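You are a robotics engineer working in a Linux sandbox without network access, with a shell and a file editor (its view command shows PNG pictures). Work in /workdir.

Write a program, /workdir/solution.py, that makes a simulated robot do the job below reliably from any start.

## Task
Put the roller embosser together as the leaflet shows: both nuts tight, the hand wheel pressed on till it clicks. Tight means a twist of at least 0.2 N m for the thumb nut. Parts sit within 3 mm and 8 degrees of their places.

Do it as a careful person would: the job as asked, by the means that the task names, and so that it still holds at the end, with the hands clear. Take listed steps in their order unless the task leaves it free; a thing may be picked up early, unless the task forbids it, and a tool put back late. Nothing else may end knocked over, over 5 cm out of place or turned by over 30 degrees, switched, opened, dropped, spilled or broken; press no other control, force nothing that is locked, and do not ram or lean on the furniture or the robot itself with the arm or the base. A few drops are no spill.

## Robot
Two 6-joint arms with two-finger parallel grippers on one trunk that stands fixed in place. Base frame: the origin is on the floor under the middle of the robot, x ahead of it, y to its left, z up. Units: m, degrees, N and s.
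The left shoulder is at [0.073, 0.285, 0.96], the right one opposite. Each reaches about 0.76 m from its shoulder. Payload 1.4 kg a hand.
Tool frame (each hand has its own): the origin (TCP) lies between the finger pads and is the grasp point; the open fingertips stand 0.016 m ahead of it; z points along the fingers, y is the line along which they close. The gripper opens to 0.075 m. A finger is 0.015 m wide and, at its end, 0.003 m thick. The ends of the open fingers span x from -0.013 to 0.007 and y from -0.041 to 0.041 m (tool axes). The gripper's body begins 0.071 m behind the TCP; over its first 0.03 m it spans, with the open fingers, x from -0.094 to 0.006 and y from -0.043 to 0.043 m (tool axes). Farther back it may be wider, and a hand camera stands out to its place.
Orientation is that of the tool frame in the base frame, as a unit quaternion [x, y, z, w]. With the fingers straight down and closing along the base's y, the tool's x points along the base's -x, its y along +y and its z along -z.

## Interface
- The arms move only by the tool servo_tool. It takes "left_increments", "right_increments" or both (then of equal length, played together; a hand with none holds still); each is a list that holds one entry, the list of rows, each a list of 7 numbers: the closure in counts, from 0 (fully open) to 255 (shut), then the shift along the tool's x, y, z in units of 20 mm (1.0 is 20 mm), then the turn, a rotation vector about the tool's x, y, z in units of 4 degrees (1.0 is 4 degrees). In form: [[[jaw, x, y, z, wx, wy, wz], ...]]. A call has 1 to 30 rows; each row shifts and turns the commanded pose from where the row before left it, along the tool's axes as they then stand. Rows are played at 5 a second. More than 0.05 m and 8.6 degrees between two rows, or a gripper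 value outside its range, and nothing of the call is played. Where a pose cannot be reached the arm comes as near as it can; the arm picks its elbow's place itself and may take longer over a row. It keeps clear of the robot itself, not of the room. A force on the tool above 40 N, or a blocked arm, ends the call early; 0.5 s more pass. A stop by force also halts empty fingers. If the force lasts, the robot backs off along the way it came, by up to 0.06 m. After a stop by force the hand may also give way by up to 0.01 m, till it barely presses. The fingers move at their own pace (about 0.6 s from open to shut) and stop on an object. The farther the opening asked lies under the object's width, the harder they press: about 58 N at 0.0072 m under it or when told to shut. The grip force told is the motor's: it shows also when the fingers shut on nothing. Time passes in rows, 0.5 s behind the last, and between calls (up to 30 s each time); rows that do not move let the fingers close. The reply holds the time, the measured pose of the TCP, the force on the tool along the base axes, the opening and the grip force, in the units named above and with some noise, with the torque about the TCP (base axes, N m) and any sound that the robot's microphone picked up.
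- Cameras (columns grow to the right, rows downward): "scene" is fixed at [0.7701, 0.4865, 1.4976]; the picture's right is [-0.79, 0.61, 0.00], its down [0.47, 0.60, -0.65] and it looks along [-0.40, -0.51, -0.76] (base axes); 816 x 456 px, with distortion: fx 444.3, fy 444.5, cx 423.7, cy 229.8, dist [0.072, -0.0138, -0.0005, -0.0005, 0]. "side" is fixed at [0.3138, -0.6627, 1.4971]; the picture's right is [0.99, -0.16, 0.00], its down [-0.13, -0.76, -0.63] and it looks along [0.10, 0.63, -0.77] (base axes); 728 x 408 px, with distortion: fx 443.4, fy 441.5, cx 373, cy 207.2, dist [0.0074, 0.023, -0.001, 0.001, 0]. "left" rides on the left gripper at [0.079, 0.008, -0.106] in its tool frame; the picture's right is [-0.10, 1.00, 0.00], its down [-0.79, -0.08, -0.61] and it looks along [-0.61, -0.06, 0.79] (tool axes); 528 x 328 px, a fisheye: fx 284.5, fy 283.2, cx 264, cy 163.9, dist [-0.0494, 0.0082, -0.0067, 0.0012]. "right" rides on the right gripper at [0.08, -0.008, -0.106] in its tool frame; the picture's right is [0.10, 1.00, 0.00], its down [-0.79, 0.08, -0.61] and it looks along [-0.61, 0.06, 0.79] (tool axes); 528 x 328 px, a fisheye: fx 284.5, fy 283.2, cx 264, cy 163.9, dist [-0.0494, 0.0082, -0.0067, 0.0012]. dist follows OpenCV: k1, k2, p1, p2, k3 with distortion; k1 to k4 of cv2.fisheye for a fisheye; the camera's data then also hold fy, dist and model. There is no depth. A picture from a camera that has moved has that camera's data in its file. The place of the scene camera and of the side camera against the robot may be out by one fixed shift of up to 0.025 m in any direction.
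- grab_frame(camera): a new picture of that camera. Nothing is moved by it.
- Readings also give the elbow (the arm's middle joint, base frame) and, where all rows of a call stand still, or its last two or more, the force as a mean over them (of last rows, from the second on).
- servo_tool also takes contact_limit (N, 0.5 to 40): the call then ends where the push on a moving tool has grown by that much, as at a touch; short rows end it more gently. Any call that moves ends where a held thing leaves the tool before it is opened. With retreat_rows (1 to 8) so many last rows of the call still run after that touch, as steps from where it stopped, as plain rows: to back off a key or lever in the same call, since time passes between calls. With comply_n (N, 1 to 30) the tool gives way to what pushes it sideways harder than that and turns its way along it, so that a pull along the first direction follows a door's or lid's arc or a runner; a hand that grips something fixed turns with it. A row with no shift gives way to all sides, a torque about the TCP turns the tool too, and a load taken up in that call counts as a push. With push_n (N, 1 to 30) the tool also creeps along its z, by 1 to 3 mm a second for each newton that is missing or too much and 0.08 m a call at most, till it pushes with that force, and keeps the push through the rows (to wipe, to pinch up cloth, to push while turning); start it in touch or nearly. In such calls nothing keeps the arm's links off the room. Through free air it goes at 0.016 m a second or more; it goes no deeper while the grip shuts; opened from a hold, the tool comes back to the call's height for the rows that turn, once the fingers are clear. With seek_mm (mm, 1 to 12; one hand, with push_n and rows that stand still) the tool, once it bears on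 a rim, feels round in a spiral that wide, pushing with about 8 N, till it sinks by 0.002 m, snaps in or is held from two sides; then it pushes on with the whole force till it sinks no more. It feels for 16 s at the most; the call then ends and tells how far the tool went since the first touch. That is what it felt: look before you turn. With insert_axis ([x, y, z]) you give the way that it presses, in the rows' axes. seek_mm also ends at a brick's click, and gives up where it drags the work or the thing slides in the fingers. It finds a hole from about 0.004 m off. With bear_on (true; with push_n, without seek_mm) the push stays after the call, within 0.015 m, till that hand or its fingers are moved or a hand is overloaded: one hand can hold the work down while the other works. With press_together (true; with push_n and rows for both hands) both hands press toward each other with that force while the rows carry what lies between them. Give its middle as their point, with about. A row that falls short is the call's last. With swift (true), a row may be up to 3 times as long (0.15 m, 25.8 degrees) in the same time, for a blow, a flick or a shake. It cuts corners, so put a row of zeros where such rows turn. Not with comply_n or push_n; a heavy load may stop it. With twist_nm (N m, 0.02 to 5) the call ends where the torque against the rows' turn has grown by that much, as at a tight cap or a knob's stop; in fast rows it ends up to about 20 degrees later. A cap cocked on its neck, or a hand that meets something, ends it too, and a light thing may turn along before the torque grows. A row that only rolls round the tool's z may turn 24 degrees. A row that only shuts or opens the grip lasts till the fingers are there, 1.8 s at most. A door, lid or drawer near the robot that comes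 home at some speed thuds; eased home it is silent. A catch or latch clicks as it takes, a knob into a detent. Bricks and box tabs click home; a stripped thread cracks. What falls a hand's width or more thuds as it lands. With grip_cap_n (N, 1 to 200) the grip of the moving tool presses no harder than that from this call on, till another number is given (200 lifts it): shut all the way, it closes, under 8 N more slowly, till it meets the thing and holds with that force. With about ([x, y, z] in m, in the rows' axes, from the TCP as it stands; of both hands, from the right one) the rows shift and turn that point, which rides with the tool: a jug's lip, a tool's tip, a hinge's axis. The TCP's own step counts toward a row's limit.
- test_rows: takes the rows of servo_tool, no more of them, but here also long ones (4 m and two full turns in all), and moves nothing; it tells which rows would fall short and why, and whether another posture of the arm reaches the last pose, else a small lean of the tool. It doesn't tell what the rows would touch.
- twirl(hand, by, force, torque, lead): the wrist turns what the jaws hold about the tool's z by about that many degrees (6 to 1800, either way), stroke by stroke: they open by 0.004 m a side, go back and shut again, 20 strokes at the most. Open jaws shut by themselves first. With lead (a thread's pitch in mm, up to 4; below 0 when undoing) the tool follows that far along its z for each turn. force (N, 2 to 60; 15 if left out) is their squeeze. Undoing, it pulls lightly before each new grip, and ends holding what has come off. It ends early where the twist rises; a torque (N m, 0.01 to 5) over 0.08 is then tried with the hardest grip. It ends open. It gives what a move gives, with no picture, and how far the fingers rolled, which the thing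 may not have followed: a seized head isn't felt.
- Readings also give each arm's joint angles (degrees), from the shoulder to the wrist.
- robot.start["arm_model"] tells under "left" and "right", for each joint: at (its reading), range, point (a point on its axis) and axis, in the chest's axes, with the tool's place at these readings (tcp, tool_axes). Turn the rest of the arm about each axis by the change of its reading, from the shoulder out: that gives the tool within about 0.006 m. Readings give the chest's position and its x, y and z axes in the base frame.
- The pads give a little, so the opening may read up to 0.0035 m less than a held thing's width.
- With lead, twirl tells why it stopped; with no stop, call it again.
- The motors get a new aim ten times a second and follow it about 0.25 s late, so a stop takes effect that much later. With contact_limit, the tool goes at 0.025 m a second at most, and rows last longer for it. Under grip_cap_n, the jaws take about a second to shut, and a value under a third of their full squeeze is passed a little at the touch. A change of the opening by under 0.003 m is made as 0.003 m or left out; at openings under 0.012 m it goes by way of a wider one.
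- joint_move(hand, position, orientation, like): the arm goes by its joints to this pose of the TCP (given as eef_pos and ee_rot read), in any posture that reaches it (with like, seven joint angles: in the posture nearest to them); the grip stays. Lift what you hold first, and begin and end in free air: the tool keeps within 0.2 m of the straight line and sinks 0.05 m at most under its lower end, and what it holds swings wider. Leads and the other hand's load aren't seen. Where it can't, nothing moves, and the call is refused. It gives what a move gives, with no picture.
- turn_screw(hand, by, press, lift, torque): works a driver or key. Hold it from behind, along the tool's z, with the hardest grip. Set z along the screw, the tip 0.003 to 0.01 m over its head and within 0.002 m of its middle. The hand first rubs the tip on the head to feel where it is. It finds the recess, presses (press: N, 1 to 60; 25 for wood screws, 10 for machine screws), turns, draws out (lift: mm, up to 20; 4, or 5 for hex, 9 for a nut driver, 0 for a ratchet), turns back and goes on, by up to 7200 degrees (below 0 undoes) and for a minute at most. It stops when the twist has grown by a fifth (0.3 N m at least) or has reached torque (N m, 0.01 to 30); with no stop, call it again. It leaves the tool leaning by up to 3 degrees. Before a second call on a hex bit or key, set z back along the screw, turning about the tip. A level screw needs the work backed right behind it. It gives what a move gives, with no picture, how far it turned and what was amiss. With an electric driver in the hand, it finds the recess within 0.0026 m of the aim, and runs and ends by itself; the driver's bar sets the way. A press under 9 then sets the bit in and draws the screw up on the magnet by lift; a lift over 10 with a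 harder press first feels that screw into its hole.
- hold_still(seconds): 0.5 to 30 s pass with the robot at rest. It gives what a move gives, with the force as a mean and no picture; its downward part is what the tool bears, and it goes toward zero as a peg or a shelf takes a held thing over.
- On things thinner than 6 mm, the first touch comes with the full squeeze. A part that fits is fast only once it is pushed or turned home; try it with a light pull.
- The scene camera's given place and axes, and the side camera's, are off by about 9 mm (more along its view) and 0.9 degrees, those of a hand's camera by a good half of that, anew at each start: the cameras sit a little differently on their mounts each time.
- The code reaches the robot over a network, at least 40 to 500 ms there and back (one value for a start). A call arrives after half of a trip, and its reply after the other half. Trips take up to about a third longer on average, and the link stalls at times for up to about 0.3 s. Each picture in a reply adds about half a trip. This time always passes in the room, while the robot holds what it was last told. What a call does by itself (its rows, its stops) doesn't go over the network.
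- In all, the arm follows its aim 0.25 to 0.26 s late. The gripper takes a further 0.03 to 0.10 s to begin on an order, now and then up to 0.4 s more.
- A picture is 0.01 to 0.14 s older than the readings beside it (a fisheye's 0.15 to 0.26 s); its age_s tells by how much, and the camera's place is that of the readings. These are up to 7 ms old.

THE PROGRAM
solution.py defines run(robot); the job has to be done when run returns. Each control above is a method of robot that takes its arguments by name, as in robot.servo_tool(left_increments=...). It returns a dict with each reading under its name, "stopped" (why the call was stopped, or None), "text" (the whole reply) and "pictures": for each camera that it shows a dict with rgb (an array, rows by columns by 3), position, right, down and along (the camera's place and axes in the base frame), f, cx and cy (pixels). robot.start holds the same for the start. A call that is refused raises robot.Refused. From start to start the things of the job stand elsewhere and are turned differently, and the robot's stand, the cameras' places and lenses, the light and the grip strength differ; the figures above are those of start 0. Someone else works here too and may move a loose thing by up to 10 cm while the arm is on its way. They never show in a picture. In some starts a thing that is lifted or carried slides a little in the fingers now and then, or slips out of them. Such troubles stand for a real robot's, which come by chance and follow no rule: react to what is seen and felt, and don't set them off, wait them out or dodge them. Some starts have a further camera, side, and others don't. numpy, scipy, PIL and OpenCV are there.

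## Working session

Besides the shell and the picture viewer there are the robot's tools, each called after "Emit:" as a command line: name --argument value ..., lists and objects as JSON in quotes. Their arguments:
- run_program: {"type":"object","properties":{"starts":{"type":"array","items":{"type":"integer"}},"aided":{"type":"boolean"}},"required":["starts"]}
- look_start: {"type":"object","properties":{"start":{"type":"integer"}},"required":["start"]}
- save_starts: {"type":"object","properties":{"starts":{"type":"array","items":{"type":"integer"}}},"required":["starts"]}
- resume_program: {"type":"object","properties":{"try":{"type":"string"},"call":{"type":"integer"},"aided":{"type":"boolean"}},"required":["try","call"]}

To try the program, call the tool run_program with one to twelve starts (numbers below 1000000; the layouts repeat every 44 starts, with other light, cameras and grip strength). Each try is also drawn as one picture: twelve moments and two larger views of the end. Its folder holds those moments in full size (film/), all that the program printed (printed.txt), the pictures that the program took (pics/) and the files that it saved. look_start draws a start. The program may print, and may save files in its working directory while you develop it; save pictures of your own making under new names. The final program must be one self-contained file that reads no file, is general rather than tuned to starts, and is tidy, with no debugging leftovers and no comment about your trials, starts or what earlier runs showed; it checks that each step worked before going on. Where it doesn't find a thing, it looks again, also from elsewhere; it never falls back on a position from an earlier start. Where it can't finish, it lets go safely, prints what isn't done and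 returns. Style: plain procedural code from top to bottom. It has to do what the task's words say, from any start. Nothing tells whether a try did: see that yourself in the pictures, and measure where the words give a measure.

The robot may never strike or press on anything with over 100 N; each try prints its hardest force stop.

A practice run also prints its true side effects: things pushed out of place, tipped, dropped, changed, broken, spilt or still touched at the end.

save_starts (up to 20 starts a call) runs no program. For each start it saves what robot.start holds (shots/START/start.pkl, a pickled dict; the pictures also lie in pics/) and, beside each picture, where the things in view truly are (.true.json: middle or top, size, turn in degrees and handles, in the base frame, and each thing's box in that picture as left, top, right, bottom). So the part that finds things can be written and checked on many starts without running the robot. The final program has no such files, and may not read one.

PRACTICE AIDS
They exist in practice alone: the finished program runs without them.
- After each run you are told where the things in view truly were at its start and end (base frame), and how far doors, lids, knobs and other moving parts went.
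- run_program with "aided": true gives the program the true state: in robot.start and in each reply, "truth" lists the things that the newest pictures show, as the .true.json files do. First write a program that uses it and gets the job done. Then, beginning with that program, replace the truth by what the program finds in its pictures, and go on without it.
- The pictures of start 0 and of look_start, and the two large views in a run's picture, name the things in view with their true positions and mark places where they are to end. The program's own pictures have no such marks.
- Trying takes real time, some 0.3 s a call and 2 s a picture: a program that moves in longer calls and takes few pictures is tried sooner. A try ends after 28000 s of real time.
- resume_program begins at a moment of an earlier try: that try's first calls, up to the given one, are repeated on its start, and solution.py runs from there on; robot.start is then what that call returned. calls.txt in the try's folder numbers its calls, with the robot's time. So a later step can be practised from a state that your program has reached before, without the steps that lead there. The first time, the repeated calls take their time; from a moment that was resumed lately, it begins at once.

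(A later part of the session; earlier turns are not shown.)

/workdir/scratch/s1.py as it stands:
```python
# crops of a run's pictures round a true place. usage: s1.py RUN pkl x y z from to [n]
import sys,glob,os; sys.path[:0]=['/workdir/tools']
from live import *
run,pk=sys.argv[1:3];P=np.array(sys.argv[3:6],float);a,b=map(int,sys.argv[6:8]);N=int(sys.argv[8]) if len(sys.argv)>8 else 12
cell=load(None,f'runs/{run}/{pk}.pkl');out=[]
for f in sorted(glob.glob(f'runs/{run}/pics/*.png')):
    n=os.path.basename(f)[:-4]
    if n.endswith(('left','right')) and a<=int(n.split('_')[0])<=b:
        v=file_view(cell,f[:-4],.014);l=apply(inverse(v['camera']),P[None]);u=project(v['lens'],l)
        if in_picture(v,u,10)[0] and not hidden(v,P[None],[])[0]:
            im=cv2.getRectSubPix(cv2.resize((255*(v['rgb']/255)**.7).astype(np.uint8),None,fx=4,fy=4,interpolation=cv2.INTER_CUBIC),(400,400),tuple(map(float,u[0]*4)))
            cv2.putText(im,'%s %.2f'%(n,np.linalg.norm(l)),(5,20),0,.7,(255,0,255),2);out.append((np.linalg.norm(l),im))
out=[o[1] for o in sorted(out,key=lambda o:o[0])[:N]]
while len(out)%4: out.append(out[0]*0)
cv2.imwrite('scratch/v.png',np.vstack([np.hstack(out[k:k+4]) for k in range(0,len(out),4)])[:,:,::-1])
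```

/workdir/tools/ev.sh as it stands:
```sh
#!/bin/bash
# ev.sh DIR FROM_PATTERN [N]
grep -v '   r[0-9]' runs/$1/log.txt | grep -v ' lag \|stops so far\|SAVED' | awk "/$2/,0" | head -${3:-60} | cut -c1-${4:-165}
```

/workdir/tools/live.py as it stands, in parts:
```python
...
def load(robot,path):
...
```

```bash
cd /workdir; tools/ev.sh 045_start924 'SEAT 13' 50 220; echo; grep -A70 'SEAT 11' runs/045_start934/log.txt | cut -c1-200 | head -130; cat src/n_nuts.py
```

```text
[548] ==== SEAT 13 feed plate t=984
[548] PLAN feed t=984 cpu 1.0 right cost 99 moves 2 rise 0.0 open 9 w 3 skew 0
[551] hover False 0.19 [-6.66  0.6   1.58  0.56  1.94  0.03] match 0.60 beyond [ 1.01  0.52  2.05  0.45 -0.25 -0.12]
[551] FORGET feed [ 618.18 -290.22  754.49]
[551] SEARCH feed [ 0.62 -0.29  0.75] t=992
[625] SEARCHED feed 0 t=1116 [(array([ 619., -273.,  754.]), 0)] true [(array([ 621., -269.,  761.]), 18)]
[625] PLAN feed t=1116 cpu 2.0 None
[625] FORGET feed [ 618.69 -272.89  754.45]
[625] SEARCH feed [ 0.62 -0.27  0.75] t=1116
[697] SEARCHED feed 0 t=1242 [(array([ 619., -274.,  754.]), 0)] true [(array([ 621., -269.,  761.]), 18)]
[697] PLAN feed t=1242 cpu 0.8 right cost 80 moves 2 rise 0.0 open 17 w 3 skew 0
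[699] hover False 0.21 [ 9.8   1.72  2.22  0.97  3.55 -0.99] match 0.72 beyond [-6.59 -1.59 -6.41 -0.51  0.88 -0.28]
[699] FORGET feed [ 629.11 -271.86  755.73]
[699] SEARCH feed [ 0.63 -0.27  0.75] t=1246
[801] SEARCHED feed 1 t=1420 [(array([349.,  47., 853.]), 0)] true [(array([ 621., -269.,  761.]), 18)]
[801] SEARCH feed None t=1420
[883] SEARCHED feed 0 t=1559 [(array([ 620., -275.,  753.]), 0)] true [(array([ 621., -269.,  761.]), 18)]
[883] PLAN feed t=1559 cpu 1.8 None
[883] FORGET feed [ 619.65 -274.65  753.39]
[883] SEARCH feed [ 0.62 -0.27  0.75] t=1559
[921] SEARCHED feed 0 t=1625 [(array([ 620., -273.,  754.]), 0)] true [(array([ 621., -269.,  761.]), 18)]
[921] PLAN feed t=1625 cpu 1.7 None
[921] MAKE ROOM
[921] ASIDE wheel
[923] hover True 0.65 [ 1.01  0.47  0.92 -0.06 -0.1   0.97] match 0.58 beyond [-4.34 -0.95 -2.21 -0.44  0.48  0.32]
[930] take True w 46.7 [ 0.43  0.   -1.72  0.    0.01  0.  ]
[930] SET DOWN
[937] PLAN feed t=1652 cpu 2.0 None
[937] FORGET feed [ 619.94 -273.21  753.56]
[937] SEARCH feed [ 0.62 -0.27  0.75] t=1652
[1009] SEARCHED feed 0 t=1774 [(array([ 621., -274.,  753.]), 0)] true [(array([ 621., -269.,  761.]), 18)]
[1009] PLAN feed t=1774 cpu 0.7 right cost 81 moves 2 rise 0.0 open 17 w 3 skew 0
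[1011] hover False 0.26 [ 0.81 -0.96  0.81  0.    0.    1.35] match 0.77 beyond [-5.47 -2.59 -6.31 -0.69  1.3  -0.07]
[1011] FORGET feed [ 621.8  -274.64  754.11]
[1011] SEARCH feed [ 0.62 -0.27  0.75] t=1778
[1083] SEARCHED feed 0 t=1896 [(array([ 621., -273.,  754.]), 0)] true [(array([ 621., -269.,  761.]), 18)]
[1083] PLAN feed t=1896 cpu 2.1 None
[1083] FORGET feed [ 620.89 -273.32  753.85]
[1083] SEARCH feed [ 0.62 -0.27  0.75] t=1896
[1155] SEARCHED feed 0 t=2022 [(array([ 621., -274.,  753.]), 0)] true [(array([ 621., -269.,  761.]), 18)]
[1155] PLAN feed t=2022 cpu 0.9 right cost 81 moves 2 rise 0.0 open 17 w 3 skew 0
[1157] hover False 0.17 [11.21  1.97  4.06 -0.    0.    2.17] match 0.50 beyond [ 2.21  1.02  1.93  0.53 -0.31 -0.06]
[1157] FORGET feed [ 632.62 -271.71  757.16]
[1157] SEARCH feed [ 0.63 -0.27  0.75] t=2026
[1195] SEARCHED feed 0 t=2089 [(array([ 627., -273.,  756.]), 4)] true [(array([ 621., -269.,  761.]), 18)]
[1195] PLAN feed t=2089 cpu 0.9 right cost 86 moves 2 rise 0.5 open 17 w 3 skew 0
[1197] hover False 0.28 [ 4.72  4.23  4.72  0.85 -3.45 -0.76] match 0.66 beyond [ 0.83  0.66  1.08  0.33 -0.16 -0.06]
[1197] FORGET feed [ 631.29 -268.4   760.53]
[1197] SEARCH feed [ 0.63 -0.27  0.75] t=2093
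[1235] SEARCHED feed 0 t=2155 [(array([ 627., -273.,  756.]), 4)] true [(array([ 621., -269.,  761.]), 18)]

[334] ==== SEAT 11 thumb nut t=526
[334] PLAN nut t=526 cpu 0.3 right cost 26 moves 1 rise 0.0 open 40 w 26 skew 0
[337] hover True 0.84 [-1.3   0.3   0.6  -0.    0.   -0.42] match 0.77 beyond [ 0.67  0.43  0.81  0.08 -0.43 -0.13]
[344] take True w 24.7 [-0.56  0.   -1.52  0.   -0.14  0.  ]
[346] look F0.65 [0.8  1.06 0.18] P0.82,0.82/226 slip [-0.27 -0.    0.07 -0.04 -0.15 -0.01] at [-0.83  3.14 21.55  0.68 -0.27 -0.4 ] true [(array([-1. ,  3.6, 20. ]), 0)]
[349]    r1  -3.5 [-0.51 -0.52 15.06 -0.32  0.2  -0.  ] [0.6, 0.9, 0.8]
[350]    r1  -3.5 [-0.65 -0.31 12.66 -0.32  0.2  -0.  ] [0.4, 0.0, -0.8]
[351]    r1  -3.5 [ 0.39  0.    9.65 -0.31  0.2   0.11] [0.1, 1.0, -0.4]
[352]    r1  -3.5 [ 0.28 -0.15  7.79 -0.15  0.04  0.11] [0.3, 1.7, 1.7]
[352]   enter 10.4 -> 7.8
[352]   slide_down 6.4 -> 7.8
[352]   home True [ 0.28 -0.15  7.79]
[354] put_in True
[356] look F0.56 [ 0.22  0.35 -0.03]
[356] CHECK true [(array([0.4, 0.3, 6. ]), 0)]
[356]   fit True 0.50 c0.47 [-0.37 -0.03  7.17 -0.11 -0.13 -0.  ]
[356]   fit False 0.11 c0.40 [ 0.09 -0.03 10.56  0.05  0.01  0.  ]
[356] SAVED nut356
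[357]        lag [ 3.62 -0.09  5.2   0.11 -0.8  -0.06] F [3.8, 1.6, 2.2] T [-0.03, 0.01, -0.03] w 0.0428 
[358] look F0.58 [-0.05  1.74  0.2 ]
[359]        lag [ 0.05 -1.93  1.66 -0.32 -0.28 -0.21] F [0.9, 0.3, 0.4] T [-0.02, 0.05, 0.01] w 0.0428 
[360]        lag [ 2.51 -0.76  3.91 -0.15 -0.54  0.04] F [2.6, 0.8, 0.8] T [-0.01, -0.02, -0.02] w 0.0428 
[361]        lag [ 0.59 -1.68 -2.1  -0.46 -0.04  0.19] F [0.0, 0.3, 0.2] T [-0.03, 0.01, 0.01] w 0.0428 
[362]        lag [ 0.35 -2.98 -1.77 -0.29  0.52  0.05] F [8.8, 6.2, 0.3] T [-0.13, 0.19, 0.01] w 0.0249 
[363]        lag [-1.51 -0.78 -0.5  -0.78  0.46  0.13] F [-8.6, -2.4, 0.2] T [-0.05, -0.06, -0.08] w 0.0428 
[364]        lag [ 1.42 -7.6   0.89 -1.15  0.04 -0.11] F [-2.2, -3.9, 0.6] T [0.02, 0.03, 0.05] w 0.0234 
[365]        lag [-2.87 -1.13 -2.24 -0.62  0.76  0.29] F [-8.0, -2.9, -1.3] T [-0.03, -0.05, -0.06] w 0.0431 
[366]        lag [ 0.92 -1.69  0.54 -0.18  0.13  0.13] F [-5.3, -6.6, 0.2] T [-0.05, 0.08, 0.05] w 0.0236 
[367]        lag [-3.19  0.71 -0.99 -0.77  0.53  0.48] F [7.7, 3.7, -0.3] T [-0.08, 0.01, -0.01] w 0.0435 
[368]        lag [-0.69  0.87  8.29  0.22 -0.35  0.39] F [7.3, 6.1, 2.8] T [0.02, 0.13, 0.0] w 0.0215 
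[369]        lag [ 1.71  1.77  7.69  0.65 -0.79  0.02] F [2.05, 1.72, 2.68] T [-0.04, 0.06, 0.02] w 0.0426 
[370]        lag [ 0.69  0.33  1.61 -0.06  0.1   0.05] F [3.3, 3.8, 0.2] T [-0.02, 0.03, 0.01] w 0.0426 
[370] SCREWED False 1.1 t=591
[372] look F0.65 [-0.12 -0.57 -0.27]
[372] CHECK true [(array([0.4, 0.3, 5. ]), 0)]
[372]   fit False 0.21 c0.36 [-0.08  0.03  1.38  0.04  0.02  0.  ]
[372]   fit True 0.68 c0.47 [-0.26 -0.2   5.07 -0.04 -0.27 -0.  ]
[374] look F0.46 [ 0.67 -1.52  1.  ]
[374] CHECK true [(array([0.4, 0.3, 5. ]), 0)]
[374]   fit False 0.22 c0.29 [0.23 0.1  0.07 0.11 0.01 0.  ]
[374]   fit True 0.40 c0.53 [-0.19  0.14  6.58 -0.24 -0.21 -0.  ]
[376] look F0.47 [-0.15  0.01 -0.92]
[376] CHECK true [(array([0.4, 0.3, 5. ]), 0)]
[376]   fit False 0.16 c0.25 [ 0.32 -0.12  0.01 -0.03  0.05  0.  ]
[376]   fit True 0.37 c0.41 [ 0.34 -0.54  4.8   0.15  0.29  0.  ]
[376] DOES NOT SIT
[376] SAVED nut376
[377]        lag [ 2.77  2.12  5.33 -0.16 -0.67 -0.03] F [4.5, 1.8, 2.3] T [-0.04, 0.03, -0.04] w 0.0426 
[378] look F0.61 [-1.27 -0.26 -0.13]
[379]        lag [-0.12  0.    0.27 -0.46  0.12 -0.08] F [-7.5, -3.2, -1.4] T [-0.06, -0.01, -0.04] w 0.0426 
[380]        lag [ 1.65  0.69  1.19 -0.19 -0.32 -0.01] F [-2.0, -0.6, 0.0] T [-0.01, 0.0, 0.0] w 0.0426 
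[381]        lag [ 2.36  1.03  2.04 -0.04 -0.1   0.01] F [5.6, 2.6, 1.1] T [-0.05, 0.03, -0.01] w 0.0426 
[382]        lag [-0.3   0.83 -1.47  0.14  0.63  0.27] F [-3.7, -4.6, -0.3] T [0.06, 0.14, 0.05] w 0.0238 
[383]        lag [-1.24 -0.67 -3.96 -0.61  1.01  0.14] F [2.0, 0.6, 0.5] T [-0.1, 0.02, -0.02] w 0.0428 
[384]        lag [-2.09 -1.63 -6.89 -0.23  1.37  0.23] F [-8.0, -8.1, -0.7] T [0.05, 0.14, 0.09] w 0.0238 
[385]        lag [-2.47 -0.82 -1.38 -0.78  0.71 -0.02] F [7.7, 4.4, 2.3] T [-0.07, 0.02, -0.03] w 0.0428 
[386]        lag [-0.47 -3.25  2.98 -0.58  0.34  0.23] F [-4.4, -6.2, 0.1] T [0.01, 0.03, 0.05] w 0.0234 
[387]        lag [-1.96 -1.73 -4.91 -0.96  1.05 -0.08] F [9.0, 4.9, -0.1] T [-0.06, 0.02, -0.07] w 0.0433 
[388]        lag [ 1.97 -0.14  5.59  0.68 -0.2  -0.01] F [6.0, 4.9, 2.8] T [-0.04, 0.11, -0.02] w 0.0234 
[389]        lag [-1.34 -0.99  0.   -0.68  0.93  0.12] F [-4.0, -1.7, 0.3] T [-0.05, -0.01, -0.08] w 0.0431 
[390]        lag [-0.86 -0.83  6.55 -0.31 -0.1   0.13] F [2.0, 1.1, 3.8] T [-0.03, 0.11, 0.03] w 0.0213 
[391]        lag [ 2.34  0.67  7.05  0.15 -0.64  0.04] F [0.89, 0.77, 1.5] T [0.04, 0.03, -0.04] w 0.0433 
[392]        lag [ 0.52  0.14  2.58 -0.26 -0.22  0.16] F [1.3, 2.2, 1.1] T [-0.01, 0.02, 0.02] w 0.0433 
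[392] SCREWED False 2.6 t=638
[394] look F0.69 [0.8  0.93 0.09]
[394] CHECK true [(array([0.4, 0.3, 3. ]), 0)]
[394]   fit False 0.17 c0.34 [ 0.09 -0.18 -0.01  0.03 -0.02  0.  ]
[394]   fit True 0.76 c0.46 [ 0.44  0.15  4.45 -0.39  0.32  0.  ]
[396] look F0.47 [ 1.79 -0.66 -0.33]
[396] CHECK true [(array([0.4, 0.3, 3. ]), 0)]
[396]   fit True 0.32 c0.43 [-0.37 -0.36  1.59  0.26 -0.12  0.  ]


# ---------------------------------------------------------------- running the thumb nuts down

NUT_OPEN, NUT_HELD, NUT_LOST = 0.043, 0.0215, 0.0222
# A nut goes down a millimetre a turn, and takes about six turns.
NUT_TRAVEL = 6 * MM


def longest_run(good):
    """Start and length of the longest row of true values."""
    edges = np.flatnonzero(np.diff(np.r_[0, good, 0]))
    starts, lengths = edges[::2], edges[1::2] - edges[::2]
    return (starts[lengths.argmax()], lengths.max()) if len(starts) else (0, 0)


def stroke_for(arm, middle):
    """Tool poses 5 degrees apart, clockwise, on the longest turn that the arm can give a nut whose middle is there."""
    best, headings = [], np.arange(0, -720, -5)
    for tilt in (0, 10, -10, 20, -20, 30, -30):
        tilted = turn(Y, tilt) @ pose(DOWN) @ shift(0.08 * MM * tilt, 0, -14.5 * MM)
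        grasp = shift(z=-MM - apply(tilted, FINGER_POINTS[:5])[:, 2].min()) @ tilted
        tools = np.array([shift(*middle) @ turn(Z, angle) @ grasp for angle in headings])
        start, length = longest_run(joint_room(arm, tools) > 4)
        if min(length, 37) > len(best) + 4:
            best = list(tools[start + max(length - 37, 0) // 2:][:min(length, 37)])
    return best


def twist_lag(arm):
    """By how many degrees the hand trails a clockwise command; the wrist gives a degree for about 0.115 N m."""
    return np.degrees(gap(arm["aim"], arm["read"])[5])


def tighten(cell, arm, most):
    """Turns the nut on with the hardest grip till it takes about 0.4 N m, by so many degrees at most. Returns whether it did."""
    set_opening(cell, arm, 0.0)
    start = arm["read"]
    for _ in range(20):
        aim = nudged(arm["aim"], np.r_[np.zeros(5), np.radians(twist_lag(arm) - 7)], apply(arm["aim"], 0.012 * Z))
        if apart(start, aim)[1] > most or not play(cell, [(arm, [aim] * 2)]) or arm["opening"] < 0.018:
            return False
        if twist_lag(arm) > 3.3 and cell["reply"][arm["hand"] + "_wrist_torque"][2] > 0.38:
            return True
    return False


def run_down(cell, arm, nut, tools):
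    """Turns the nut stroke by stroke, quickly for the first five turns, and tightens it. Returns whether it got tight."""
    settle_at(cell, arm, grip_height(nut) @ tools[0], 1.2 * MM)
    stroke = [reading_for(arm, tool) for tool in tools]
    lead, strain, snug = (arm["aim"] - stroke[0])[:3, 3], np.zeros(3), False
    for _ in range(10 * 72 // len(stroke)):
        aims = [shift(*lead + strain * k / len(stroke)) @ reading for k, reading in enumerate(stroke)]
        if snug:
            settle_at(cell, arm, tools[0], 2 * MM, 2)
            if tighten(cell, arm, min(5 * len(stroke), 85)):
                return True
        else:
            arm["asked"] = NUT_HELD
            play(cell, [(arm, [arm["aim"]] + aims[::-4 if nut["turns"] < 5.1 else -2][::-1])], swift=True, twist_nm=0.15)
            if arm["opening"] < NUT_LOST:
                return False
        snug = not snug and (bool(cell["reply"]["stopped"]) or twist_lag(arm) > 2)
        strain += 0.5 * gap(arm["aim"], arm["read"])[:3] * (1, 1, 0)
        here = np.argmin([apart(arm["aim"], aim)[1] for aim in aims])
        nut["turns"] += here / 72
        arm["asked"] = NUT_OPEN
        play(cell, [(arm, [arm["aim"]] * 2 + aims[:here + 1:4][::-1])], swift=True)
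        lead += 0.5 * gap(arm["read"], grip_height(nut) @ stroke[0])[:3]
    return False


def grip_height(nut):
    """The fingers take a nut higher up while it is still high on its stud."""
    return shift(z=0.5 * max(NUT_TRAVEL - nut["turns"] * MM, 0))


def screw_down(cell, nut):
    """Brings a hand over a nut on its stud and screws it down. Returns the arm, and whether the nut got tight."""
    middle = (cell["frame"]["pose"] @ nut["seat"]["pose"])[:3, 3]
    arm, tools = max(((arm, stroke_for(arm, middle)) for arm in cell["arms"]),
                     key=lambda choice: len(choice[1]) - 20 * np.linalg.norm(middle - choice[0]["shoulder"]))
    if len(tools) < 14:
        raise Trouble("a thumb nut is out of reach")
    park(cell, other_arm(cell, arm))
    arm["asked"] = NUT_OPEN
    travel(cell, arm, shift(z=0.022) @ tools[0])
    look_at_frame(cell, arm)
    tools = [shift(*((cell["frame"]["pose"] @ nut["seat"]["pose"])[:3, 3] - middle)) @ tool for tool in tools]
    tight = run_down(cell, arm, nut, tools)
    let_go(cell, arm, NUT_OPEN, 0.02 * Z)
    return arm, tight
```

```bash
cd /workdir; tools/ev.sh 045_start924 'SEAT 10' 26 250; grep '^\[3\(5[0-9]\|6[0-9]\|7[0-9]\|8[0-5]\)\]' runs/045_start924/moves.txt; grep -n "SEARCHED" tools/hooks.py | cut -c200-600; echo; grep -A200 'SEAT 11' runs/045_start934/log.txt | tail -n +71 | grep -v look | cut -c1-150 | head -90
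```

```text
[348] ==== SEAT 10 top bridge t=561
[348] PLAN bridge t=561 cpu 2.5 left cost 107 moves 2 rise 0.0 open 50 w 24 skew 27
[352] hover True 0.82 [ 0.46  0.5   0.99 -0.01 -1.98 -0.11] match 0.64 beyond [-0.2  -0.59 -0.39 -0.07 -0.06  0.02]
[360] take False w 49.7 False
[360] PLAN bridge t=586 cpu 2.5 left cost 101 moves 2 rise 0.0 open 41 w 24 skew 17
[362] hover False 0.13 [ 1.9  -2.98  0.11 -0.26 -2.27 -3.  ] match 0.96 beyond [-0.33 -0.77 -0.37 -0.07 -0.05 -0.03]
[362] FORGET bridge [639.84 215.87 751.45]
[362] SEARCH bridge [0.64 0.22 0.75] t=590
[366] FORGET feed [ 598.03 -275.31  760.8 ]
[366] SEARCHED bridge 0 t=597 [(array([ 625., -291.,  753.]), 4)] true [(array([664., 213., 751.]), 6)]
[366] PLAN bridge t=597 cpu 0.7 left cost 61 moves 1 rise 0.0 open 53 w 24 skew 34
[368] hover True 0.68 [ 1.85 -1.06 -1.32  1.2  -0.58  0.8 ] match 0.81 beyond [ 0.   -0.11 -0.25 -0.09 -0.06  0.03]
[374] take False w 52.7 False
[374] PLAN bridge t=610 cpu 3.1 left cost 89 moves 1 rise 0.0 open 53 w 24 skew 34
[376] hover True 0.72 [15.68  5.76 -1.15 -3.54 -4.42  0.39] match 0.88 beyond [-0.   -0.12 -0.3  -0.1  -0.06  0.03]
[376] PLAN bridge t=615 cpu 3.3 left cost 124 moves 2 rise 0.0 open 43 w 24 skew 12
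[378] hover True 0.74 [ 0.18  0.87 -1.1  -0.47 -0.04  0.02] match 0.64 beyond [ 0.45  0.12 -0.38  0.08 -0.05  0.09]
[385] take True w 23.2 [18.1   0.    1.15  0.    0.05  0.  ]
[385] SET DOWN
[393] PLAN bridge t=643 cpu 0.1 left cost 9 moves 1 rise 0.0 open 38 w 24 skew 0
[396] hover True 0.87 [-2.05  0.56  2.92 -0.15  0.23 -0.15] match 0.82 beyond [-0.3  -0.74 -0.3  -0.04  0.02 -0.13]
[400] take True w 23.0 [-0.02  0.   -1.06  0.   -0.06  0.  ]
[402] look F0.76 [-1.08 -2.18 -0.39] P0.74,0.75/517 slip [-2.6  -0.16  3.23 -0.12 -0.09  0.04] at [-0.35 -2.19 24.42 -0.15 -0.59  0.72] true [(array([ 0.5, -2.3, 24. ]), 0)]
[409]   enter 16.4 -> 10.7
[410]   slide_down 0.0 -> 0.2
[410]   home True [-1.29 -0.52  0.18]
[350] l [628.5 190.5 831.9] tilt 25 F [-3.2, 0.9, -0.1] w 50.3
[351] l [622.1 191.8 812.7] tilt 24 F [-2.3, 1.5, 0.6] w 50.3
[353] l [618.9 195.3 787.1] tilt 25 F [7.9, -3.5, -2.3] w 50.3
[354] l [619.6 193.3 789.5] tilt 26 F [1.9, -0.6, -1.1] w 50.3
[355] l [620.4 192.6 791.6] tilt 26 F [-3.7, 1.9, 0.2] w 50.3
[356] l [625.3 194.8 781.1] tilt 26 F [-2.2, 1.2, 2.6] w 50.3
[357] l [627.4 198.1 776.7] tilt 26 F [-8.5, 2.4, 1.6] w 50.3
[358] l [628.7 199.4 779.9] tilt 27 F [-2.4, 1.2, 1.6] w 0.0
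[359] l [628.  198.3 777.9] tilt 26 F [0.5, -0.7, 1.4] w 49.7
[360] l [621.7 195.4 801.9] tilt 26 F [0.1, 0.4, -1.5] w 49.7
[361] l [635.5 267.7 811.6] tilt 27 F [-7.0, 1.1, 1.1] w 40.7
[363] l [555.8 268.5 896.9] tilt 22 F [1.2, -0.5, 0.3] w 13.8
[365] l [556.6 196.6 903.5] tilt 23 F [-6.3, 1.9, -1.4] w 13.8
[367] l [626.  156.8 809.8] tilt 38 F [-1.9, 0.1, 0.6] w 53.7
[369] l [629.  152.1 783.4] tilt 38 F [4.8, -2.4, 0.6] w 53.7
[370] l [640.4 152.6 776.4] tilt 39 F [-0.1, -0.9, 0.8] w 53.8
[371] l [642.8 153.8 774.7] tilt 39 F [3.2, -1.5, 1.7] w 53.7
[372] l [645.6 156.6 779. ] tilt 40 F [0.3, -1.0, 2.9] w 0.0
[373] l [646.4 157.3 776.9] tilt 40 F [-0.6, 0.3, 1.8] w 52.7
[374] l [624.  159.7 785.1] tilt 38 F [2.5, -0.4, -1.7] w 52.7
[375] l [628.7 152.8 805.2] tilt 39 F [1.8, -0.7, 0.6] w 52.7
[377] l [607.9 162.2 803. ] tilt 32 F [-0.5, -0.4, -0.4] w 43.7
[379] l [613.3 163.5 795. ] tilt 34 F [0.1, -0.8, 0.5] w 43.7
[380] l [609.2 163.4 785.1] tilt 33 F [-8.2, 2.2, 0.9] w 43.7
[382] l [617.4 158.8 772. ] tilt 33 F [-4.7, 0.7, 0.7] w 43.7
[383] l [617.4 158.1 772.3] tilt 33 F [-2.8, 0.4, 0.0] w 43.7
[384] l [619.  158.4 772.5] tilt 33 F [1.5, 0.6, 0.0] w 23.2
[385] l [608.8 160.2 783.6] tilt 30 F [3.0, -1.0, -3.9] w 23.2
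,round(angle_between(t['pose'][:3,2],Z))) for t in cell['things'][-1:]],'true',[x for x in truly(kind) if near is None or np.linalg.norm(x[0][:2]-near[:2]*1000)<150])

[396]   fit True 0.32 c0.43 [-0.37 -0.36  1.59  0.26 -0.12  0.  ]
[396]   fit True 0.46 c0.52 [ 0.18  0.05  4.59 -0.33  0.4   0.  ]
[398] CHECK true [(array([0.4, 0.3, 3. ]), 0)]
[398]   fit False 0.19 c0.39 [-0.27 -0.13  1.68  0.15 -0.2  -0.  ]
[398]   fit True 0.47 c0.49 [ 0.05  0.05  4.57 -0.21  0.12  0.  ]
[398] DOES NOT SIT
[398] SAVED nut398
[399]        lag [ 2.79  1.21  5.7   0.21 -0.62  0.09] F [4.8, 2.4, 1.9] T [-0.06, 0.03, -0.01] w 0.0433 
[401]        lag [-1.18 -1.56 -1.08 -0.27  0.23 -0.02] F [-2.4, -0.8, -1.0] T [-0.01, -0.02, 0.0] w 0.0433 
[402]        lag [-0.02 -0.69  3.35 -0.07 -0.2   0.01] F [-3.1, -1.6, -0.3] T [-0.02, -0.01, -0.01] w 0.0433 
[403]        lag [ 1.12 -0.82  5.26 -0.03 -0.57  0.  ] F [-1.4, 0.4, -0.3] T [-0.06, -0.01, 0.0] w 0.0433 
[404]        lag [-2.93 -4.63  0.45 -0.5   1.31  0.06] F [-5.9, -5.0, 1.1] T [-0.07, -0.02, 0.11] w 0.0236 
[405]        lag [-3.08 -1.02  1.86 -0.56  0.59  0.22] F [-7.2, -2.0, -0.1] T [-0.05, -0.02, -0.05] w 0.0435 
[406]        lag [-2.   -2.53  2.3  -0.54  0.98  0.33] F [-3.2, -3.7, 0.2] T [-0.02, 0.1, 0.09] w 0.0236 
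[407]        lag [-3.97 -1.46 -2.7  -0.7   1.21  0.05] F [-2.6, -0.8, -0.9] T [-0.07, 0.0, -0.07] w 0.0435 
[408]        lag [-0.02 -2.4   8.24  0.13  0.02  0.35] F [6.5, 5.4, 3.7] T [-0.04, 0.06, 0.04] w 0.0215 
[409]        lag [ 0.48 -0.6   7.04  0.2  -0.65  0.17] F [1.8, 1.64, 1.24] T [0.0, 0.01, 0.03] w 0.0426 
[410]        lag [ 0.36 -1.13  1.98 -0.42  0.18  0.19] F [2.0, 1.1, 0.0] T [-0.02, 0.0, -0.03] w 0.0426 
[410] SCREWED False 3.4 t=672
[412] CHECK true [(array([0.4, 0.3, 3. ]), 0)]
[412]   fit True 0.48 c0.45 [-0.55 -0.44  2.03  0.06 -0.27 -0.  ]
[412]   fit True 0.74 c0.46 [ 0.71  0.42  3.93 -0.25  0.15  0.  ]
[414] CHECK true [(array([0.4, 0.3, 3. ]), 0)]
[414]   fit True 0.39 c0.45 [-0.2  -0.82  1.75  0.26  0.17  0.  ]
[414]   fit True 0.47 c0.48 [ 0.26  0.38  3.97 -0.32  0.19  0.  ]
[416] CHECK true [(array([0.4, 0.3, 3. ]), 0)]
[416]   fit True 0.38 c0.41 [-0.14 -0.59  1.83  0.24  0.12  0.  ]
[416]   fit True 0.45 c0.44 [ 0.07  0.29  3.67 -0.3   0.2   0.  ]
[416] DOES NOT SIT
[416] SAVED nut416
[417]        lag [ 1.63  0.86  5.39  0.05 -0.64  0.02] F [4.2, 1.4, 1.5] T [-0.05, 0.0, -0.03] w 0.0426 
[419]        lag [-0.41 -0.39  2.44 -0.4  -0.1   0.17] F [-0.3, -0.1, 0.7] T [-0.02, 0.02, 0.0] w 0.0426 
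[420]        lag [-0.49 -0.54  3.66 -0.25 -0.08  0.35] F [0.1, 0.4, 0.5] T [-0.03, -0.01, 0.0] w 0.0426 
[421]        lag [-0.02  0.25  3.08 -0.11 -0.15  0.14] F [1.4, 0.8, 0.1] T [-0.01, 0.01, 0.05] w 0.0426 
[422]        lag [-2.77 -0.96  3.14  0.    0.76  0.63] F [8.8, 6.3, 2.3] T [-0.12, 0.2, 0.0] w 0.0236 
[423]        lag [-4.52 -0.15 -1.92 -0.73  1.1   0.36] F [0.1, 0.3, 0.1] T [0.05, 0.05, -0.08] w 0.0426 
[424]        lag [-4.27 -2.74 -0.86 -0.52  1.05  0.6 ] F [-5.6, -4.7, 0.3] T [0.04, 0.11, 0.07] w 0.0236 
[425]        lag [-3.46 -0.79 -3.71 -0.75  1.29  0.24] F [8.6, 2.9, 0.4] T [0.05, 0.0, 0.04] w 0.0435 
[426]        lag [ 0.9  -0.16  5.44 -0.13 -0.22  0.32] F [-8.0, -6.7, -1.2] T [0.02, 0.06, 0.05] w 0.0215 
[427]        lag [ 2.   -0.06  4.24  0.04 -0.52  0.28] F [1.73, 1.52, 0.58] T [0.01, 0.0, 0.02] w 0.0435 
[428]        lag [ 0.28 -1.49  1.88 -0.4  -0.01  0.13] F [1.7, 0.2, 0.1] T [-0.04, 0.02, 0.0] w 0.0435 
[428] SCREWED False 4.1 t=706
[430] CHECK true [(array([0.4, 0.3, 2. ]), 0)]
[430]   fit True 0.62 c0.45 [-0.29 -0.13  1.85  0.15 -0.02  0.  ]
[430]   fit True 0.46 c0.86 [ 0.14 -0.01 12.05 -0.12  0.12 -0.  ]
[430] SAVED nut430
[431]        lag [-0.23 -0.36  2.77 -0.2  -0.3   0.06] F [-8.6, -3.2, -1.2] T [-0.04, -0.01, -0.03] w 0.0435 
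[433]        lag [-0.72  0.38  4.   -0.15 -0.24  0.12] F [-9.2, -4.2, -0.8] T [0.02, -0.05, 0.0] w 0.0435 
[434]        lag [ 0.13  0.06  5.41 -0.03 -0.51  0.13] F [-3.5, -0.9, 0.2] T [0.0, -0.01, -0.07] w 0.0435 
[435]        lag [-0.95  0.75  3.11 -0.08 -0.48  0.4 ] F [-9.1, -4.4, -1.3] T [0.05, -0.08, 0.03] w 0.0435 
[436]        lag [-3.8  -1.94  0.35 -0.08  1.24  0.49] F [-5.0, -4.2, -0.4] T [0.01, 0.13, 0.08] w 0.0236 
[437]        lag [-3.15 -1.65 -3.49 -0.7   1.11  0.03] F [-3.9, -0.6, -0.1] T [-0.06, 0.01, -0.07] w 0.0426 
[438]        lag [-1.35 -0.78 -1.05  0.14  0.51  0.12] F [10.0, 7.4, 0.6] T [-0.08, 0.21, 0.08] w 0.0236 
[439]        lag [-5.33 -1.92 -8.58 -1.08  1.77 -0.03] F [-4.2, -0.9, -0.6] T [-0.01, -0.07, -0.08] w 0.0426 
[440]        lag [ 1.92 -1.68  4.1   0.19 -0.39 -0.24] F [8.0, 6.5, 1.6] T [-0.01, 0.06, 0.03] w 0.0215 
[441]        lag [ 1.62 -0.68  4.2   0.2  -0.63 -0.09] F [-0.06, -0.22, 0.37] T [-0.01, -0.03, 0.02] w 0.0426 
[442]        lag [ 0.4  -1.21  2.72  0.06 -0.19 -0.03] F [2.5, 2.3, 2.3] T [-0.03, 0.03, 0.02] w 0.0426 
[442] SCREWED False 4.9 t=737
[444] CHECK true [(array([0.4, 0.3, 1. ]), 0)]
[444]   fit True 0.70 c0.47 [ 0.13 -0.01  1.64 -0.1   0.24  0.  ]
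[444]   fit True 0.38 c0.88 [ 0.38  0.11 11.87 -0.2   0.12  0.  ]
[444] SAVED nut444
[445]        lag [-0.62  0.71  3.45 -0.3   0.06 -0.06] F [0.4, 0.9, 0.3] T [-0.01, 0.03, -0.01] w 0.0426 
[447]        lag [ 0.07  0.13  7.07 -0.12 -0.85  0.11] F [3.0, 0.8, 1.2] T [-0.07, 0.03, -0.03] w 0.0426 
[448]        lag [-0.91  1.54  4.22 -0.41 -0.21  0.35] F [7.3, 1.8, 1.8] T [-0.06, -0.01, 0.02] w 0.0426 
[449]        lag [-0.88  1.24  3.12 -0.05 -0.05  0.12] F [3.4, 0.8, 0.6] T [0.01, 0.03, -0.02] w 0.0426 
[450]        lag [-5.73 -1.76 -2.26 -0.49  1.87  0.36] F [-7.5, -5.8, -0.4] T [0.03, 0.09, 0.06] w 0.0236 
[451]        lag [-3.28 -1.16  0.42 -0.87  0.8  -0.04] F [-5.8, -2.1, 0.3] T [-0.12, 0.02, -0.04] w 0.0426 
[452]        lag [ 3.58 -3.36  9.3  -0.25 -0.98  0.09] F [-3.9, -3.7, 0.5] T [0.03, -0.02, 0.04] w 0.0217 
[453]        lag [ 2.58 -1.86  7.1  -0.26 -1.09 -0.01] F [2.33, 1.88, 0.97] T [0.0, -0.05, 0.03] w 0.0426 
[454]        lag [ 0.96 -2.8   1.85 -0.77 -0.3   0.03] F [-0.8, -1.1, -1.2] T [-0.03, 0.01, 0.01] w 0.0426 
[454] SCREWED False 5.2 t=763
[456] CHECK true [(array([-0.1, -0.5,  1. ]), 0)]
[456]   fit True 0.63 c0.44 [ 0.23  0.1   1.34 -0.06  0.13  0.  ]
[456]   fit True 0.25 c0.92 [-0.23 -0.2   9.79 -0.08  0.04  0.  ]
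[457] END t=769 cpu 62
```

```bash
cd /workdir; export OMP_NUM_THREADS=1 OPENBLAS_NUM_THREADS=1; python - <<'EOF'
import pickle,glob,numpy as np
last=None
for f in sorted(glob.glob('runs/045_start924/*.view'),key=lambda f:int(f.split('/')[-1].split('_')[0])):
    T=pickle.load(open(f,'rb'))['truth']
    for u in T:
        if u['name']=='feed plate':
            r=(np.round(np.array(u['centre'])*1000).tolist(),u['tilt'])
            if r!=last: print(f[18:],r);last=r
EOF
tools/ev.sh 045_start924 'SEAT 3' 400 200 | grep -i "SEAT\|PLAN\|take\|hover\|NOTE" | head -24; grep -n '"rests"\|"feed"\|"bridge"' -A2 src/d_parts.py | cut -c1-160; grep '^\[\(3[5-9][0-9]\|40[0-9]\)\]' runs/045_start934/moves.txt | sed -n '8,52p'
```

```text
026_look.view ([600.0, -270.0, 762.0], 0)
151_double.view ([619.0, -270.0, 761.0], 19)
189_double.view ([619.0, -269.0, 761.0], 19)
201_double.view ([620.0, -269.0, 761.0], 19)
376_hover_bridge.view ([620.0, -269.0, 761.0], 18)
470_check_nut.view ([621.0, -269.0, 761.0], 18)
[116] ==== SEAT 3 double bearing t=214
[116] PLAN double t=214 cpu 0.2 right cost 5 moves 1 rise 0.7 open 33 w 19 skew 0
[119] hover True 0.59 [ 0.18  0.12 -0.09 -0.    0.   -1.12] match 0.71 beyond [ 0.7   0.17  0.91  0.01 -0.06 -0.04]
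[126] take True w 18.5 [ 2.48  0.   -0.24  0.    0.22  0.  ]
[140] ==== SEAT 4 double bearing t=249
[140] PLAN double t=249 cpu 1.9 right cost 72 moves 1 rise 0.0 open 41 w 19 skew 17
[142] hover True 0.63 [-0.07 -0.28 -0.1  -0.35  2.51 -0.11] match 0.80 beyond [-9.66  0.04 -9.04 -0.22  1.52  0.19]
[149] take True w 18.4 [-1.56  0.   -1.3   0.    4.07  0.  ]
[235] ==== SEAT 5 flower roller t=386
[235] PLAN flower t=386 cpu 0.2 left cost 14 moves 1 rise 0.0 open 44 w 30 skew 0
[238] hover True 0.64 [-0.84  0.27  1.49 -0.05  0.   -0.05] match 0.80 beyond [-1.82 -0.69 -0.06 -0.07  0.1   0.07]
[244] take True w 29.3 [ 0.18  0.   -1.04  0.    0.27  0.  ]
[261] ==== SEAT 6 upper half bearing t=426
[261] PLAN half t=426 cpu 0.1 right cost 11 moves 1 rise 3.2 open 33 w 19 skew 0
[264] hover True 0.54 [ 0.32  0.11  0.01 -0.   -0.01  0.58] match 0.69 beyond [ 0.   -0.91  1.3   0.04 -0.06 -0.07]
[271] take True w 18.3 [-0.26  0.   -0.1   0.    0.1   0.  ]
[285] ==== SEAT 7 upper half bearing t=463
[285] PLAN half t=463 cpu 0.1 right cost 13 moves 1 rise 3.2 open 33 w 19 skew 0
[287] hover True 0.51 [ 0.81  0.63 -0.02  0.    0.01 -0.12] match 0.61 beyond [-1.51 -0.87 -0.42 -0.11  0.37 -0.1 ]
[293] take True w 18.3 [-0.85  0.   -0.1   0.   -0.2   0.  ]
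[307] ==== SEAT 8 spring pad t=494
[307] PLAN pad t=494 cpu 0.1 right cost 12 moves 1 rise 0.0 open 33 w 19 skew 0
[309] hover True 0.64 [-0.06  0.95 -0.14  0.   -0.01  0.24] match 0.62 beyond [ 2.62 -0.64  2.27 -0.09 -0.51 -0.06]
[314] take True w 18.1 [-0.2   0.   -0.5   0.    0.04  0.  ]
48:    "bridge": make_shape([(-68, 68, -12, 12, -3, 3), (68, 92, -30, 30, -3, 3), (-68, -92, -30, 30, -3, 3)], [],
49-                         [(2, (s * SLOT_X, t * STUD_Y, z), 3.2) for s in (-1, 1) for t in (-1, 1) for z in (-3, 3)], 1.5),
50:    "feed": make_shape([(-66, 66, -22, 22, -5.5, -1.5), (47, 50, -22, 22, -1.5, 5.5), (-47, -50, -22, 22, -1.5, 5.5)], [],
51-                       [(2, (s * FEED_X, 0, z), 2.7) for s in (-1, 1) for z in (-5.5, -1.5)], 1.5),
52-    "nut": make_shape([], [(2, (0, 0, -5), 10, 13)], [(2, (0, 0, z), 2.8) for z in (-5, 5)]),
--
56:    "rests": make_shape([(50, 112, y - 5, y + 5, 0, 8) for y in (180, 320)] + [(84, 128, y - 5, y + 5, 0, 8) for y in (-320, -220)]
57-                        + [(x - 3, x + 3, 215, 285, 0, 5) for x in (-111, -77, -32, 2)]
58-                        + [(x - 3, x + 3, -205, -175, 0, 8) for x in (6, 46)], step=3),
--
65:COUNTS = {"frame": 1, "bridge": 1, "rubber": 1, "flower": 1, "feed": 1, "wheel": 1, "pad": 2, "half": 4, "double": 2, "nut": 2}
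66-
67-# Cross sections of a finger: z, the x of its back edge, its thickness. Its front lies at x = 6.
[359] r [487.9 -30.4 873.6] tilt 30 F [0.9, 0.3, 0.4] w 42.8
[360] r [493.1 -27.2 876. ] tilt 31 F [2.6, 0.8, 0.8] w 42.8
[361] r [489.5 -28.8 868.1] tilt 30 F [0.0, 0.3, 0.2] w 42.8
[362] r [488.5 -23.  866.8] tilt 27 F [8.8, 6.2, 0.3] w 24.9
[363] r [487.4 -27.9 869.7] tilt 30 F [-8.6, -2.4, 0.2] w 42.8
[364] r [491.6 -29.1 871.4] tilt 28 F [-2.2, -3.9, 0.6] w 23.4
[365] r [487.9 -28.3 869.9] tilt 30 F [-8.0, -2.9, -1.3] w 43.1
[366] r [493.4 -26.7 872.8] tilt 28 F [-5.3, -6.6, 0.2] w 23.6
[367] r [489.2 -26.3 872.9] tilt 30 F [7.7, 3.7, -0.3] w 43.5
[368] r [493.2 -25.8 880.7] tilt 28 F [7.3, 6.1, 2.8] w 21.5
[369] r [495.6 -24.9 880.1] tilt 28 F [0.7, 0.6, 1.2] w 42.6
[370] r [494.6 -26.5 894.1] tilt 28 F [3.3, 3.8, 0.2] w 42.6
[371] r [484.2 -16.7 903.2] tilt 27 F [0.5, -0.3, -1.1] w 42.6
[373] r [477.7 -21.1 902.5] tilt 26 F [2.4, 1.9, 0.4] w 42.6
[375] r [478.1 -27.9 901.5] tilt 25 F [1.9, 1.3, 0.2] w 42.6
[377] r [492.9 -29.8 896.3] tilt 30 F [4.5, 1.8, 2.3] w 42.6
[379] r [486.5 -33.2 868.4] tilt 30 F [-7.5, -3.2, -1.4] w 42.6
[380] r [490.2 -30.9 870.2] tilt 30 F [-2.0, -0.6, 0.0] w 42.6
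[381] r [489.7 -30.9 870.4] tilt 30 F [5.6, 2.6, 1.1] w 42.6
[382] r [486.3 -24.  865.2] tilt 27 F [-3.7, -4.6, -0.3] w 23.8
[383] r [486.1 -32.6 864.4] tilt 30 F [2.0, 0.6, 0.5] w 42.8
[384] r [485.7 -25.4 862.2] tilt 27 F [-8.0, -8.1, -0.7] w 23.8
[385] r [486.2 -32.1 869.4] tilt 30 F [7.7, 4.4, 2.3] w 42.8
[386] r [487.6 -27.4 871.9] tilt 28 F [-4.4, -6.2, 0.1] w 23.4
[387] r [488.  -32.6 865.7] tilt 30 F [9.0, 4.9, -0.1] w 43.3
[388] r [490.2 -25.2 876.1] tilt 27 F [6.0, 4.9, 2.8] w 23.4
[389] r [489.  -31.2 872.2] tilt 30 F [-4.0, -1.7, 0.3] w 43.1
[390] r [488.2 -26.  875.3] tilt 28 F [2.0, 1.1, 3.8] w 21.3
[391] r [491.4 -24.5 875.8] tilt 28 F [0.4, 0.1, 1.5] w 43.3
[392] r [489.6 -25.2 891.4] tilt 28 F [1.3, 2.2, 1.1] w 43.3
[393] r [483.3 -19.  907.7] tilt 27 F [-7.9, -6.9, -3.7] w 43.3
[395] r [477.7 -20.5 902.5] tilt 26 F [2.7, 1.5, -0.4] w 43.3
[397] r [477.2 -29.6 902.1] tilt 25 F [4.2, 2.3, 0.4] w 43.3
[399] r [493.4 -30.9 896.6] tilt 30 F [4.8, 2.4, 1.9] w 43.3
[401] r [487.1 -33.1 867.8] tilt 30 F [-2.4, -0.8, -1.0] w 43.3
[402] r [491.3 -29.8 874.7] tilt 30 F [-3.1, -1.6, -0.3] w 43.3
[403] r [491.9 -30.3 873.2] tilt 30 F [-1.4, 0.4, -0.3] w 43.3
[404] r [487.1 -27.  866.7] tilt 27 F [-5.9, -5.0, 1.1] w 23.6
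[405] r [487.7 -30.5 869.8] tilt 30 F [-7.2, -2.0, -0.1] w 43.5
[406] r [488.1 -27.  868.9] tilt 27 F [-3.2, -3.7, 0.2] w 23.6
[407] r [488.3 -30.8 865.6] tilt 30 F [-2.6, -0.8, -0.9] w 43.5
[408] r [490.3 -27.8 877.2] tilt 27 F [6.5, 5.4, 3.7] w 21.5
[409] r [490.8 -26.  876. ] tilt 28 F [-0.7, -0.2, 0.4] w 42.6
```

```bash
cd /workdir; export OMP_NUM_THREADS=1 OPENBLAS_NUM_THREADS=1; ls runs/045_start924/*.pkl | xargs -n1 basename | tr '\n' ' '; python scratch/s1.py 045_start924 search551 .621 -.269 .761 560 760 8
```

```text
nut434.pkl nut502.pkl placed.pkl room1607.pkl room1659.pkl room921.pkl s0.pkl s1.pkl s10.pkl s11.pkl s12.pkl s2.pkl s3.pkl s4.pkl s5.pkl s6.pkl s7.pkl s8.pkl s9.pkl search1011.pkl search1083.pkl search1157.pkl search1197.pkl search1237.pkl search1277.pkl search1349.pkl search1423.pkl search1497.pkl search1569.pkl search1607.pkl search362.pkl search478.pkl search551.pkl search625.pkl search65.pkl search699.pkl search801.pkl search883.pkl search937.pkl surveyed.pkl 
```

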